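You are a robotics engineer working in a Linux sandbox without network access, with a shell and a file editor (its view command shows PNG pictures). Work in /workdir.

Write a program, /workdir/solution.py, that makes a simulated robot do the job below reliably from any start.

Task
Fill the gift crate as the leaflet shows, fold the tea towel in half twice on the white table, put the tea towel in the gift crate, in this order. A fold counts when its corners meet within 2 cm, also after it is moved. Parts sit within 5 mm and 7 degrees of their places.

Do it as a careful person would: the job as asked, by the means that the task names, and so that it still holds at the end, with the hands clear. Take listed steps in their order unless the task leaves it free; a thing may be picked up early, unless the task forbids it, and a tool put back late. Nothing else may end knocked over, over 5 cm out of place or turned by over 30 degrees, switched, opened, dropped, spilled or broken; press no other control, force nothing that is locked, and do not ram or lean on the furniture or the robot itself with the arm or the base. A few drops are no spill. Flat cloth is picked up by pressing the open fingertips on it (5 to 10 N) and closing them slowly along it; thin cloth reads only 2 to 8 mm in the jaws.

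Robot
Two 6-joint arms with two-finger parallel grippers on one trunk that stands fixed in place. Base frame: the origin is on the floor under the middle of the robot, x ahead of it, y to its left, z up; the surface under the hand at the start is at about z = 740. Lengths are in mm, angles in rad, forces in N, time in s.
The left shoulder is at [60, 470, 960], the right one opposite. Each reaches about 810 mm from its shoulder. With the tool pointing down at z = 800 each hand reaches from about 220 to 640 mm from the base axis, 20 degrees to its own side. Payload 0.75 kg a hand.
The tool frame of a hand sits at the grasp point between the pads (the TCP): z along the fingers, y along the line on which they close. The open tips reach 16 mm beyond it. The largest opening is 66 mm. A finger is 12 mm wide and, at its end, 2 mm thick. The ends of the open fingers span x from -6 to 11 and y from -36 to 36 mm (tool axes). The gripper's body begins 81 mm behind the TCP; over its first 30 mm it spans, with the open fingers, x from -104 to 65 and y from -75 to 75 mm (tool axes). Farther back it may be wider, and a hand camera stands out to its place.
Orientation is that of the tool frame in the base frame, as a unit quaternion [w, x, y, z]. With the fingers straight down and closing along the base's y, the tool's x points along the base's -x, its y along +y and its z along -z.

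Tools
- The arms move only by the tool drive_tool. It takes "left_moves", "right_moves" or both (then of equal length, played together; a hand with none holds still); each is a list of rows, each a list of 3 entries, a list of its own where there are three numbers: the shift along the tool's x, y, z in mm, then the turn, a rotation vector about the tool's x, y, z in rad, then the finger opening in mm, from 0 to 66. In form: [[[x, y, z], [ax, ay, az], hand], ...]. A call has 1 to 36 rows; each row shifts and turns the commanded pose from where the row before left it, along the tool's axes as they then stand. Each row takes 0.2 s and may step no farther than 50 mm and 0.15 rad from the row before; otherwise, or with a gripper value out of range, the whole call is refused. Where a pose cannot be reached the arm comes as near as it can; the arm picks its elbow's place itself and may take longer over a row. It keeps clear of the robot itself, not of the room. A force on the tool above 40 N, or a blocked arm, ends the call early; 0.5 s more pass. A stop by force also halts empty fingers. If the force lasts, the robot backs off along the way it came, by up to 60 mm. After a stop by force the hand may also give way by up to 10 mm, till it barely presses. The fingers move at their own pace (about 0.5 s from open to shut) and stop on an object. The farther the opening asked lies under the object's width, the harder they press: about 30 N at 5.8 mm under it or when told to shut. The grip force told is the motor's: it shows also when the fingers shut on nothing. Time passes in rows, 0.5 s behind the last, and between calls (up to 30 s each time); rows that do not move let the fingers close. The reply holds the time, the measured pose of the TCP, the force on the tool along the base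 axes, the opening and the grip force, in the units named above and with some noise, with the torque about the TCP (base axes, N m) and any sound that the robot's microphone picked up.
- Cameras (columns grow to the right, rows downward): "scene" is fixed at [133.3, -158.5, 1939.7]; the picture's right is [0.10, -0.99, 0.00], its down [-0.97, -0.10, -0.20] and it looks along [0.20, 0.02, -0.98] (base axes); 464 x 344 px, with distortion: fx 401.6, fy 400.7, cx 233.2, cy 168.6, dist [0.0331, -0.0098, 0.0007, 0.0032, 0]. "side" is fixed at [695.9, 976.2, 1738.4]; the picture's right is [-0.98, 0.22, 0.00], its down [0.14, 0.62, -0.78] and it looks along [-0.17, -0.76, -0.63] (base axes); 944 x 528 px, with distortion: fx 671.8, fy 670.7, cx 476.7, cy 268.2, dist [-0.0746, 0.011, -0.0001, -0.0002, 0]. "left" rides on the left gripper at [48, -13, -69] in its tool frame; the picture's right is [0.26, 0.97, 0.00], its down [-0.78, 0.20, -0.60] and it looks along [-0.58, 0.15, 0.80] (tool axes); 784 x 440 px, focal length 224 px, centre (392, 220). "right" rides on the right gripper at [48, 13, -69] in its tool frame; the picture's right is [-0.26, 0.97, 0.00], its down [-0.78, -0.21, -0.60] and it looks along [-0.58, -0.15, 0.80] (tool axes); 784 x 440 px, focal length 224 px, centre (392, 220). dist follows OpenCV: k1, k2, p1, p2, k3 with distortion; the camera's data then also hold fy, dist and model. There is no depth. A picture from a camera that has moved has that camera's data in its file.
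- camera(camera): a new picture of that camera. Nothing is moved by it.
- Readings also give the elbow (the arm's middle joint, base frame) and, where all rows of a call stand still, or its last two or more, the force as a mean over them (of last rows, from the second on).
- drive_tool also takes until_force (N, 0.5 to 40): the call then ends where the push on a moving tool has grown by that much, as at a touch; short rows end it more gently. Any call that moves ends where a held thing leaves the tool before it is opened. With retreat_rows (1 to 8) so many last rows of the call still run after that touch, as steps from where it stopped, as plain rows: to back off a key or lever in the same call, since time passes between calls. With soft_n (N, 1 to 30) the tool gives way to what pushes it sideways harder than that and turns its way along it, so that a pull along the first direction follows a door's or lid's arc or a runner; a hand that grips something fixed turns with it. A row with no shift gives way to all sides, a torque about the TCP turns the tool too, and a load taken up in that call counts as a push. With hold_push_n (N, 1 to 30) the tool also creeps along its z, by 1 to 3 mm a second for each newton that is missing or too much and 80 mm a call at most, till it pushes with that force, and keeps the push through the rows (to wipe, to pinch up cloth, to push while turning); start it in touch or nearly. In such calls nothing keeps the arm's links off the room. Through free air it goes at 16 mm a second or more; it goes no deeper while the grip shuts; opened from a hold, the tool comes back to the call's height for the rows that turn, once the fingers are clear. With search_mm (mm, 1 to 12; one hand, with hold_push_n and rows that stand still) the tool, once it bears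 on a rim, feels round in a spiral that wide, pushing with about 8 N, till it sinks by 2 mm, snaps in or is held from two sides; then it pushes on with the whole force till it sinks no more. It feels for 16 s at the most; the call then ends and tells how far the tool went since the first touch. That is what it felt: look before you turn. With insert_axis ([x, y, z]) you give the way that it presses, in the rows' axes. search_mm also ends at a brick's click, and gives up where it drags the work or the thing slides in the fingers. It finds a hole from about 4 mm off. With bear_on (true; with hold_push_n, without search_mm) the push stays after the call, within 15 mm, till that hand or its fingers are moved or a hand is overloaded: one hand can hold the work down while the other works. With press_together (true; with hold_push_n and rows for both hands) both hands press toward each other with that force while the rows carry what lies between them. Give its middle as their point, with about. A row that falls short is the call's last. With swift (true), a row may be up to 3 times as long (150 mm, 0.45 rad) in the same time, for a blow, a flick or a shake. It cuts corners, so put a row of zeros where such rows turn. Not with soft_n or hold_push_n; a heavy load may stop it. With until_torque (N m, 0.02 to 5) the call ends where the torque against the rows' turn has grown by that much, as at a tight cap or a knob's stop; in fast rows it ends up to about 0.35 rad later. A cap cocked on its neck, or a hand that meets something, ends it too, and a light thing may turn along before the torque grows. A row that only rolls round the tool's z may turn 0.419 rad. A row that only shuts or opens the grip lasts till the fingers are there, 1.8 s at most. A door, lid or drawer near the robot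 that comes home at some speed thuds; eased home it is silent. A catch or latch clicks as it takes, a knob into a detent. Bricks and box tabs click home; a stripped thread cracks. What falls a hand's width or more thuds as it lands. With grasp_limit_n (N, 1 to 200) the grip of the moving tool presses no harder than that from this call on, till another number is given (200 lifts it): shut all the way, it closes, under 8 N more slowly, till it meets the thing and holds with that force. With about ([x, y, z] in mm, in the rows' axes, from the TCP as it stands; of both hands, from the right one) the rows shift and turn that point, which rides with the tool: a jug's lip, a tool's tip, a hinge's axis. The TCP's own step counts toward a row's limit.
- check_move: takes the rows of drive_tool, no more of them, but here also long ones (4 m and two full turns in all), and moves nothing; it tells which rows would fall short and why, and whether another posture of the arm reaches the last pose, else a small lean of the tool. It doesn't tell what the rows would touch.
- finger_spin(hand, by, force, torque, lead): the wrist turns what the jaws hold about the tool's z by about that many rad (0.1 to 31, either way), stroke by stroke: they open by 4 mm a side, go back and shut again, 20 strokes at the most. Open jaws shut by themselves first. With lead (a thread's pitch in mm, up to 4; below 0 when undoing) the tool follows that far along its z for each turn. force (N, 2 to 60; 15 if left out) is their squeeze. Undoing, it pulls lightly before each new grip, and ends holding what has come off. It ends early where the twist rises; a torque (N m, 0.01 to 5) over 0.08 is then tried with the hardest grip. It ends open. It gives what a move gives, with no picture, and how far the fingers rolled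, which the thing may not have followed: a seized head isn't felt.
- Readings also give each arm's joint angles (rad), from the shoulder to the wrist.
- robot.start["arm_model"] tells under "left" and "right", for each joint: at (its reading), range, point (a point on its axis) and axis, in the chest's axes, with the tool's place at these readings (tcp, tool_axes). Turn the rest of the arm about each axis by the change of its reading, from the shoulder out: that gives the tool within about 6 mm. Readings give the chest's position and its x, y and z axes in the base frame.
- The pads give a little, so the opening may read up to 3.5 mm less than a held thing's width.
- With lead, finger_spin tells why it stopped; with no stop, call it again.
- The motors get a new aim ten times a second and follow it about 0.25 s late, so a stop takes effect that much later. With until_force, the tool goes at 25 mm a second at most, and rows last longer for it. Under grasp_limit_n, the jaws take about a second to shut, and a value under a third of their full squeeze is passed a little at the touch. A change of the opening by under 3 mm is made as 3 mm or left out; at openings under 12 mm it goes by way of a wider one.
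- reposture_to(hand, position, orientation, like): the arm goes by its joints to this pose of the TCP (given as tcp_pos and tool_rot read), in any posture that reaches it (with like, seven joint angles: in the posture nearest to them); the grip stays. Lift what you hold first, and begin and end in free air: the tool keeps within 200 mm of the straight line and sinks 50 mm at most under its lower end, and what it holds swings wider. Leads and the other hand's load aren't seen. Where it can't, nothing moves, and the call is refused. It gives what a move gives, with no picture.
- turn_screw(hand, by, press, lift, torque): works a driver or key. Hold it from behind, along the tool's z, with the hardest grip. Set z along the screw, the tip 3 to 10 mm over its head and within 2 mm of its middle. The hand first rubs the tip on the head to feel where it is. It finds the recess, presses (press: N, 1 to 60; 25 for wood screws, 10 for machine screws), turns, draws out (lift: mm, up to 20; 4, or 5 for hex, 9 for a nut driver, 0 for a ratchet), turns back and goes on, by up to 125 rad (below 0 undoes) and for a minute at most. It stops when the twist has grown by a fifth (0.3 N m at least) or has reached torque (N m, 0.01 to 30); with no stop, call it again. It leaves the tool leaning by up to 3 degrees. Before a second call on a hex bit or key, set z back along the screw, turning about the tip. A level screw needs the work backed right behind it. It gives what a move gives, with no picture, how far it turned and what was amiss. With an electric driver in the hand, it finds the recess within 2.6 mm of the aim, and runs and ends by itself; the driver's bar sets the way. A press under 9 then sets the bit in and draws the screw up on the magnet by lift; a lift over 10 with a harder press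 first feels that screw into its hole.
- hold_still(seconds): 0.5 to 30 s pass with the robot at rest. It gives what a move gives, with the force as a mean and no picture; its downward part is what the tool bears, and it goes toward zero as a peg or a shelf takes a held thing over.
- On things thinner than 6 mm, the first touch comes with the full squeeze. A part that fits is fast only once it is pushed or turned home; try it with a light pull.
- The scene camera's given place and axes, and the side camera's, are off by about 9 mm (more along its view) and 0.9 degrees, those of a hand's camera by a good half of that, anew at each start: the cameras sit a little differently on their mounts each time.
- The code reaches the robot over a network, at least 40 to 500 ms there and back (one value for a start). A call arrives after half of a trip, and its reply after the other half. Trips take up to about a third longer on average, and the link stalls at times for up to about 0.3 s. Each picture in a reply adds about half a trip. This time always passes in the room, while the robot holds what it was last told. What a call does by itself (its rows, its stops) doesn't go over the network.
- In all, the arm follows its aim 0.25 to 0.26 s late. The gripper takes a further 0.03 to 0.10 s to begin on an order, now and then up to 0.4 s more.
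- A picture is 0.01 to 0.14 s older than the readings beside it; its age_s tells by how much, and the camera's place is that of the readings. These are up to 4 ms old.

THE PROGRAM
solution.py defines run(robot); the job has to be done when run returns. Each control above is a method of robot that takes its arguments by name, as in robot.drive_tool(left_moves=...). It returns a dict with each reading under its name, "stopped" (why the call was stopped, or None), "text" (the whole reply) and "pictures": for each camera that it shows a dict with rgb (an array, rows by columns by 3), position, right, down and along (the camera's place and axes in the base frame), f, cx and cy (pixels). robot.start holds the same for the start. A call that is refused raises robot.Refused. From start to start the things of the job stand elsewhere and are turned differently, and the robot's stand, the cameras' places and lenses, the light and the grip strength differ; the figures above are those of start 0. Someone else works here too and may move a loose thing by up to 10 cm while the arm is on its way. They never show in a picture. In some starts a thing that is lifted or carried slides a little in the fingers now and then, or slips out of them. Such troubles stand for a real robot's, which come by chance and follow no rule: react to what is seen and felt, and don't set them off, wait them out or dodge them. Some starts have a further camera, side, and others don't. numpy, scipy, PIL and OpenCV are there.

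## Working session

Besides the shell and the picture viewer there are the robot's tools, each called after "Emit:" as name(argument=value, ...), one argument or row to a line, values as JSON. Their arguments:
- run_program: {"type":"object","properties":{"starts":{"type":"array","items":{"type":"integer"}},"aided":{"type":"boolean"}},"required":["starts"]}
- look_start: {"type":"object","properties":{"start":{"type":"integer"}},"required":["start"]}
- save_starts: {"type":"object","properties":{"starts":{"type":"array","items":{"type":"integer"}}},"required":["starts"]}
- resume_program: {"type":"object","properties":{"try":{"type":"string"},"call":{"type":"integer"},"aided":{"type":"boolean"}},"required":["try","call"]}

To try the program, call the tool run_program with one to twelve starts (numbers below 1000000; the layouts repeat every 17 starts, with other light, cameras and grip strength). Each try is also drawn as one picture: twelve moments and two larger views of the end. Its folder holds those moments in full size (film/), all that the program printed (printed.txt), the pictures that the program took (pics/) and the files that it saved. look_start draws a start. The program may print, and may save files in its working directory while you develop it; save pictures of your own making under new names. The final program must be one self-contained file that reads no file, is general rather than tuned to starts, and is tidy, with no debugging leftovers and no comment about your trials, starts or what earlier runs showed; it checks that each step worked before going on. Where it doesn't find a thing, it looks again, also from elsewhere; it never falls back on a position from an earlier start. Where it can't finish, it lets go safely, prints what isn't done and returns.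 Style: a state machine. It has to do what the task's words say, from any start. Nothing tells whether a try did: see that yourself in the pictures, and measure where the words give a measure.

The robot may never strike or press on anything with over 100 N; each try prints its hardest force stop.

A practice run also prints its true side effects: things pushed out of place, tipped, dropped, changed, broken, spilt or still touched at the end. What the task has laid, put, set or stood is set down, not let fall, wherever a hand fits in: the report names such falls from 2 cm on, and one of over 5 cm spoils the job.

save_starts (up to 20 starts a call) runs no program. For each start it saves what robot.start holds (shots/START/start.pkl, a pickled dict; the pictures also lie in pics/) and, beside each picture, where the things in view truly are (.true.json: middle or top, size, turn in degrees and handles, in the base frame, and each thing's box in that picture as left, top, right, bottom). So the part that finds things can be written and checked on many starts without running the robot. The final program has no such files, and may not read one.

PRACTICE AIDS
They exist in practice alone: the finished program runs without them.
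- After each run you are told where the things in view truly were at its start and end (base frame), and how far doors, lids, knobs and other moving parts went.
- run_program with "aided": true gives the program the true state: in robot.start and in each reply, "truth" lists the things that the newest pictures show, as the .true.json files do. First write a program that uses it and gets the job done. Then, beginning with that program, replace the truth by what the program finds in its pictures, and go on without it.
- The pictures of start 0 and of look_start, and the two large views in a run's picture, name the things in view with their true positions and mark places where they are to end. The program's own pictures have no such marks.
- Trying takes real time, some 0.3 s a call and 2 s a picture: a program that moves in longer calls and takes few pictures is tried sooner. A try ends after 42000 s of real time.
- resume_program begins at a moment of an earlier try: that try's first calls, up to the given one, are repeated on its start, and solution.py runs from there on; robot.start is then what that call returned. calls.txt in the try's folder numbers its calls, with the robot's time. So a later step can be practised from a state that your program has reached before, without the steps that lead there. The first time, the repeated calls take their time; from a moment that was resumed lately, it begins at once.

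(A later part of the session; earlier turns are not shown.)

```bash
cd /workdir && wc -l src/* && cat build.sh && cat exp/x3.py && cat exp/res.py
```

```text
   178 src/a_geom.py
   240 src/b_view.py
   217 src/c_arm.py
   210 src/d_rig.py
   247 src/e_models.py
   220 src/f_plan.py
   273 src/g_bench.py
   500 src/h_fill.py
   736 src/i_towel.py
   106 src/j_job.py
  2927 total
#!/bin/bash
# build.sh -> final solution (drops lines marked "# DEV"); build.sh exp/a.py ... -> dev build with logger
cd /workdir
if [ $# -eq 0 ]; then cat src/*.py | grep -v '# DEV$' > solution.py; else cat src/*.py exp/dev.py "$@" exp/logger.py > solution.py; fi
python3 -c "import solution"

import os
K = int((os.getcwd().split('start') + ['0'])[1] or 0)
SIDEWAYS = np.array([[-1.0, 0, 0], [0, 0, -1], [0, -1, 0]])
CLAMP = vec(26, -24, 0)
HELPER = Pinch(vec(40, -42, 0), [math.pi / 2], 52, -EX, 1.6, 6.5)


def wedge(self, frame, point, opening=0.0, roll=0.0):
    """The pose of a hand that points into a frame's left side as flat as it can, with its lower fingertip at a point."""
    for pitch in np.arange(0.3, 1, 0.015):
        R = frame[:3, :3] @ rot(pitch * EX) @ SIDEWAYS @ rot(-roll * UP)
        T = pose(apply(frame, point) - R @ (TIP - np.sign(R[2, 1]) * opening / 2 * EY), R)
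        if apply(T, PALM)[:, 2].min() > TABLE + 9 and clearance(hand(opening), T, self.bench.things(), 16) > 15:
            break
    return T


def note(self, frame, *words, cams=None):
    b = self.bench
    [b.look(a) for a in cams or b.arms]
    C = apply(inv(frame), own() + (3, -2, 0))
    dbg(*words, [a.width for a in b.arms], *[g6(gap(a.goal, a.pose))[:3] for a in b.arms], *[tuple(int(x) for x in c.round()) for c in (C[list(ORDER[0])] if ORDER[0] and len(C) == 4 else C)], stack())


def corner_frame(self, facing):
    left, right = self.corners
    return level(left.tip, heading(facing * (left.inward + right.inward)))


def clamp_corners(self):
    bench, left, right = self.bench, self.left, self.right
    frame = corner_frame(self, 1)
    along, out = frame[:3, 0], frame[:3, 1]
    helper = HELPER._replace(point=apply(frame, HELPER.point), yaws=np.add(HELPER.yaws, heading(along)), away=-along)
    bench.move(bench.aside(left))
    self.pinch({right: helper}, lift=15 * along + 30 * UP)
    if right not in self.yaws:
        raise Trouble("the fingers do not catch it")
    note(self, frame, 'PINCHED', cams=[None])
    R = downward(self.yaws[right], 0.5)
    self.play(Path(right).line(tips_at(helper.point + 30 * along + 55 * UP, R), 12))
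    beside, inside = (wedge(self, frame, (44, y, 6), OPEN, -0.5) for y in (20, CLAMP[1]))
    bench.go(left, shifted(beside, 30 * UP + 40 * out), OPEN)
    low = tips_at(helper.point + 5 * along + 24 * UP, R)
    dbg('  strain', left.strain(beside), left.strain(inside), clearance(hand(66), inside, [(hand(4), right.pose)], 60), clearance(hand(66), inside, [(hand(18), low)], 60), clearance(hand(66), beside, self.bench.things(), 60), inside[:3, 2])
    self.play(Path(left).line(shifted(beside, 4 * UP), 16).by(-10 * out, 5))
    bench.settle(left, tries=1)
    note(self, frame, 'LIFTED', cams=[left])
    self.play(Path(left).line(shifted(inside, 1 * UP), 10))
    self.play(Path(right).line(shifted(low, 5 * along + 16 * UP), 8).line(low, 8))
    note(self, frame, 'LOWERED', cams=[left])
    self.yaws = {}
    self.play(Path(right).open(18).wait(2).by(-20 * right.goal[:3, 2] - 6 * out, 7).by(-70 * right.goal[:3, 2], 25))
    note(self, frame, 'DROPPED', cams=[left])
    path = Path(left).line(wedge(self, frame, CLAMP + (0, 0, 10), OPEN), 7)
    for opening in (52, 40, 30, 21, 13, 0):
        path.open(opening).add(wedge(self, frame, CLAMP + (0, 0, 12), opening))
    self.play(path.wait(1))
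    note(self, frame, 'CLAMPED', cams=[left])
    if left.width < CLOTH:
        raise Trouble("the fingers do not catch it")
    self.yaws[left] = 0
    view = bench.peek(right, frame[:3, 3] + 20 * UP, 200, lean=0.5)
    jaws = left.pose @ pose(TIP, SIDEWAYS.T)
    grid = floor_plan((-70, -30), (10, 70), 1.0, 0)
    points = grid[sample(255 * bench.towel_pixels(view), view.project(apply(jaws, grid))) > 127]
    self.clamp = -at_height(corner_of(points, unit((-1, 1, 0))).tip, 0)
    dbg('  clamp', self.clamp, len(points), 'true', *(-apply(inv(jaws), own()[list(ORDER[0][2:])] + (3, -2, 0))).round(1))
    for extra in (0, 3, 6):
        pinch = DOUBLE_PINCHES[1]
        self.pinches[right] = pinch._replace(point=pinch.point + extra * (vec(1, 1, 0) - pinch.away), opening=pinch.opening + extra)
        self.pinch({right: at_corner(self.corners[1], self.pinches[right])})
        if right in self.yaws:
            note(self, frame, 'SPINE', cams=[None])
            self.span = (apply(left.pose, TIP) - tips(right)) @ out
            return
    raise Trouble("the fingers do not catch it")


def turn_towel(self):
    pivot, middle = self.site + 130 * EX, vec(max(self.site[0] - 5, 278) + TOWEL_WIDTH / 2, *self.site[1:])
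    places = [self.placed(TOWEL_LENGTH / 2), level(pivot, -0.4), level(pivot, -1.1)]
    for _ in range(3):
        self.shove([*places, level(middle, -1.63)], [vec(-70, 90, 4), vec(70, -90, 4)])
        self.corners = self.find_edge(middle - TOWEL_WIDTH / 2 * EX, TOWEL_LENGTH / 2, 1)
        places = [self.placed(TOWEL_WIDTH) @ level((0, 0, 0), -math.pi / 2)]
        if min(corner.tip[0] for corner in self.corners) > 255 and abs(heading(places[0][:3, 1])) < 0.25:
            break
    return State.SECOND_FOLD


def turn_over(self, facing, bite, *stops, step=12):
    """Each stop: how far short of the corners, how high, and how far the left hand has rolled."""
    left, right = self.bench.arms
    paths, frame = [Path(left), Path(right)], corner_frame(self, facing)
    for short, height, roll in stops:
        T = wedge(self, frame, ((self.clamp[0] + short) * facing, self.clamp[1], height), 0, roll)
        point = apply(frame, ((bite + short) * facing, self.clamp[1] - self.span, height))
        dbg('  stop', short, left.strain(T), left.joints_for(T).round(2), T[:3, 3].round(), round(clearance(hand(4), T, self.obstacles(), 30)))
        offers = {left: [(left.strain(T), T)], right: self.hold_poses(right, point, self.yaws[right], paths[1].end, 0.3)}
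        glide(paths, self.choose(offers, [path.end for path in paths], 4), step)
    self.play(*paths)
    return frame


def second_fold(self):
    bench, left, right = self.bench, self.left, self.right
    clamp_corners(self)
    frame = turn_over(self, 1, 40, (-15, 45, 0.25), (max(-42, 248 - self.corners[0].tip[0]), 112, 0.9))
    note(self, frame, 'RAISED', cams=[left])
    self.corners = self.far_corners()
    dbg('F2 dist', [round(norm((c.tip - tips(a))[:2])) for a, c in zip(self.bench.arms, self.corners)])
    bite = np.clip(252 - norm((self.corners[1].tip - tips(right))[:2]), 22, 55)
    frame = turn_over(self, -1, bite, (115, 108, 1.7), (52, 62, 2.5), (16, 28, 3.0))
    self.follow_corners()
    note(self, frame, 'HOVER', cams=[None])
    for _ in range(2):
        frame = turn_over(self, -1, bite, (0, 12, math.pi), step=7)
        bench.settle(left, right, tries=1)
        slid = self.follow_corners()
        note(self, frame, 'SET', slid, cams=[None])
        if norm(slid) < 4:
            break
    ahead, self.yaws = frame[:3, 0], {}
    self.play(Path(right).by(-4 * UP).open(30).by(10 * ahead, 7).by(18 * ahead + 14 * UP, 9).by(55 * UP, 20))
    note(self, frame, 'RIGHT OFF', cams=[left])
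    corner = self.corners[1]
    self.pat({right: [corner.tip + along * ahead + 25 * corner.inward for along in range(-60, -10, 12)]})
    out = frame[:3, 1]
    self.play(Path(left).open(14).line(shifted(left.goal, 2 * UP), rows=2).by(36 * out, 6).by(40 * out + 50 * UP, 20))
    note(self, frame, 'LEFT OFF', cams=[left])
    corner = self.corners[0]
    bench.move(bench.aside(right))
    bench.go(left, self.aim({left: Pinch(corner.tip + 50 * corner.inward + 60 * UP, range(6), 0)})[left], 0)
    self.pat({left: [corner.tip + along * corner.inward for along in (70, 50, 35, 20)]})
    self.check_fold((TOWEL_WIDTH / 2, TOWEL_LENGTH / 2))
    return State.TAKE_FOLDED
Folder.turn_towel, Folder.second_fold = turn_towel, second_fold

def run(robot):
    def go():
        job = auto_restore(robot); ORDER[0] = None
        import glob
        for l in open(glob.glob('/workdir/runs/054_start%d/dbg.txt' % K)[0]):
            if 'F1 order' in l: ORDER[0] = [int(x) for x in l.split()[-4:]]
        job.folder.take_folded = job.folder.rescue_towel = lambda: State.DONE
        job.run()
    guarded(go)
```

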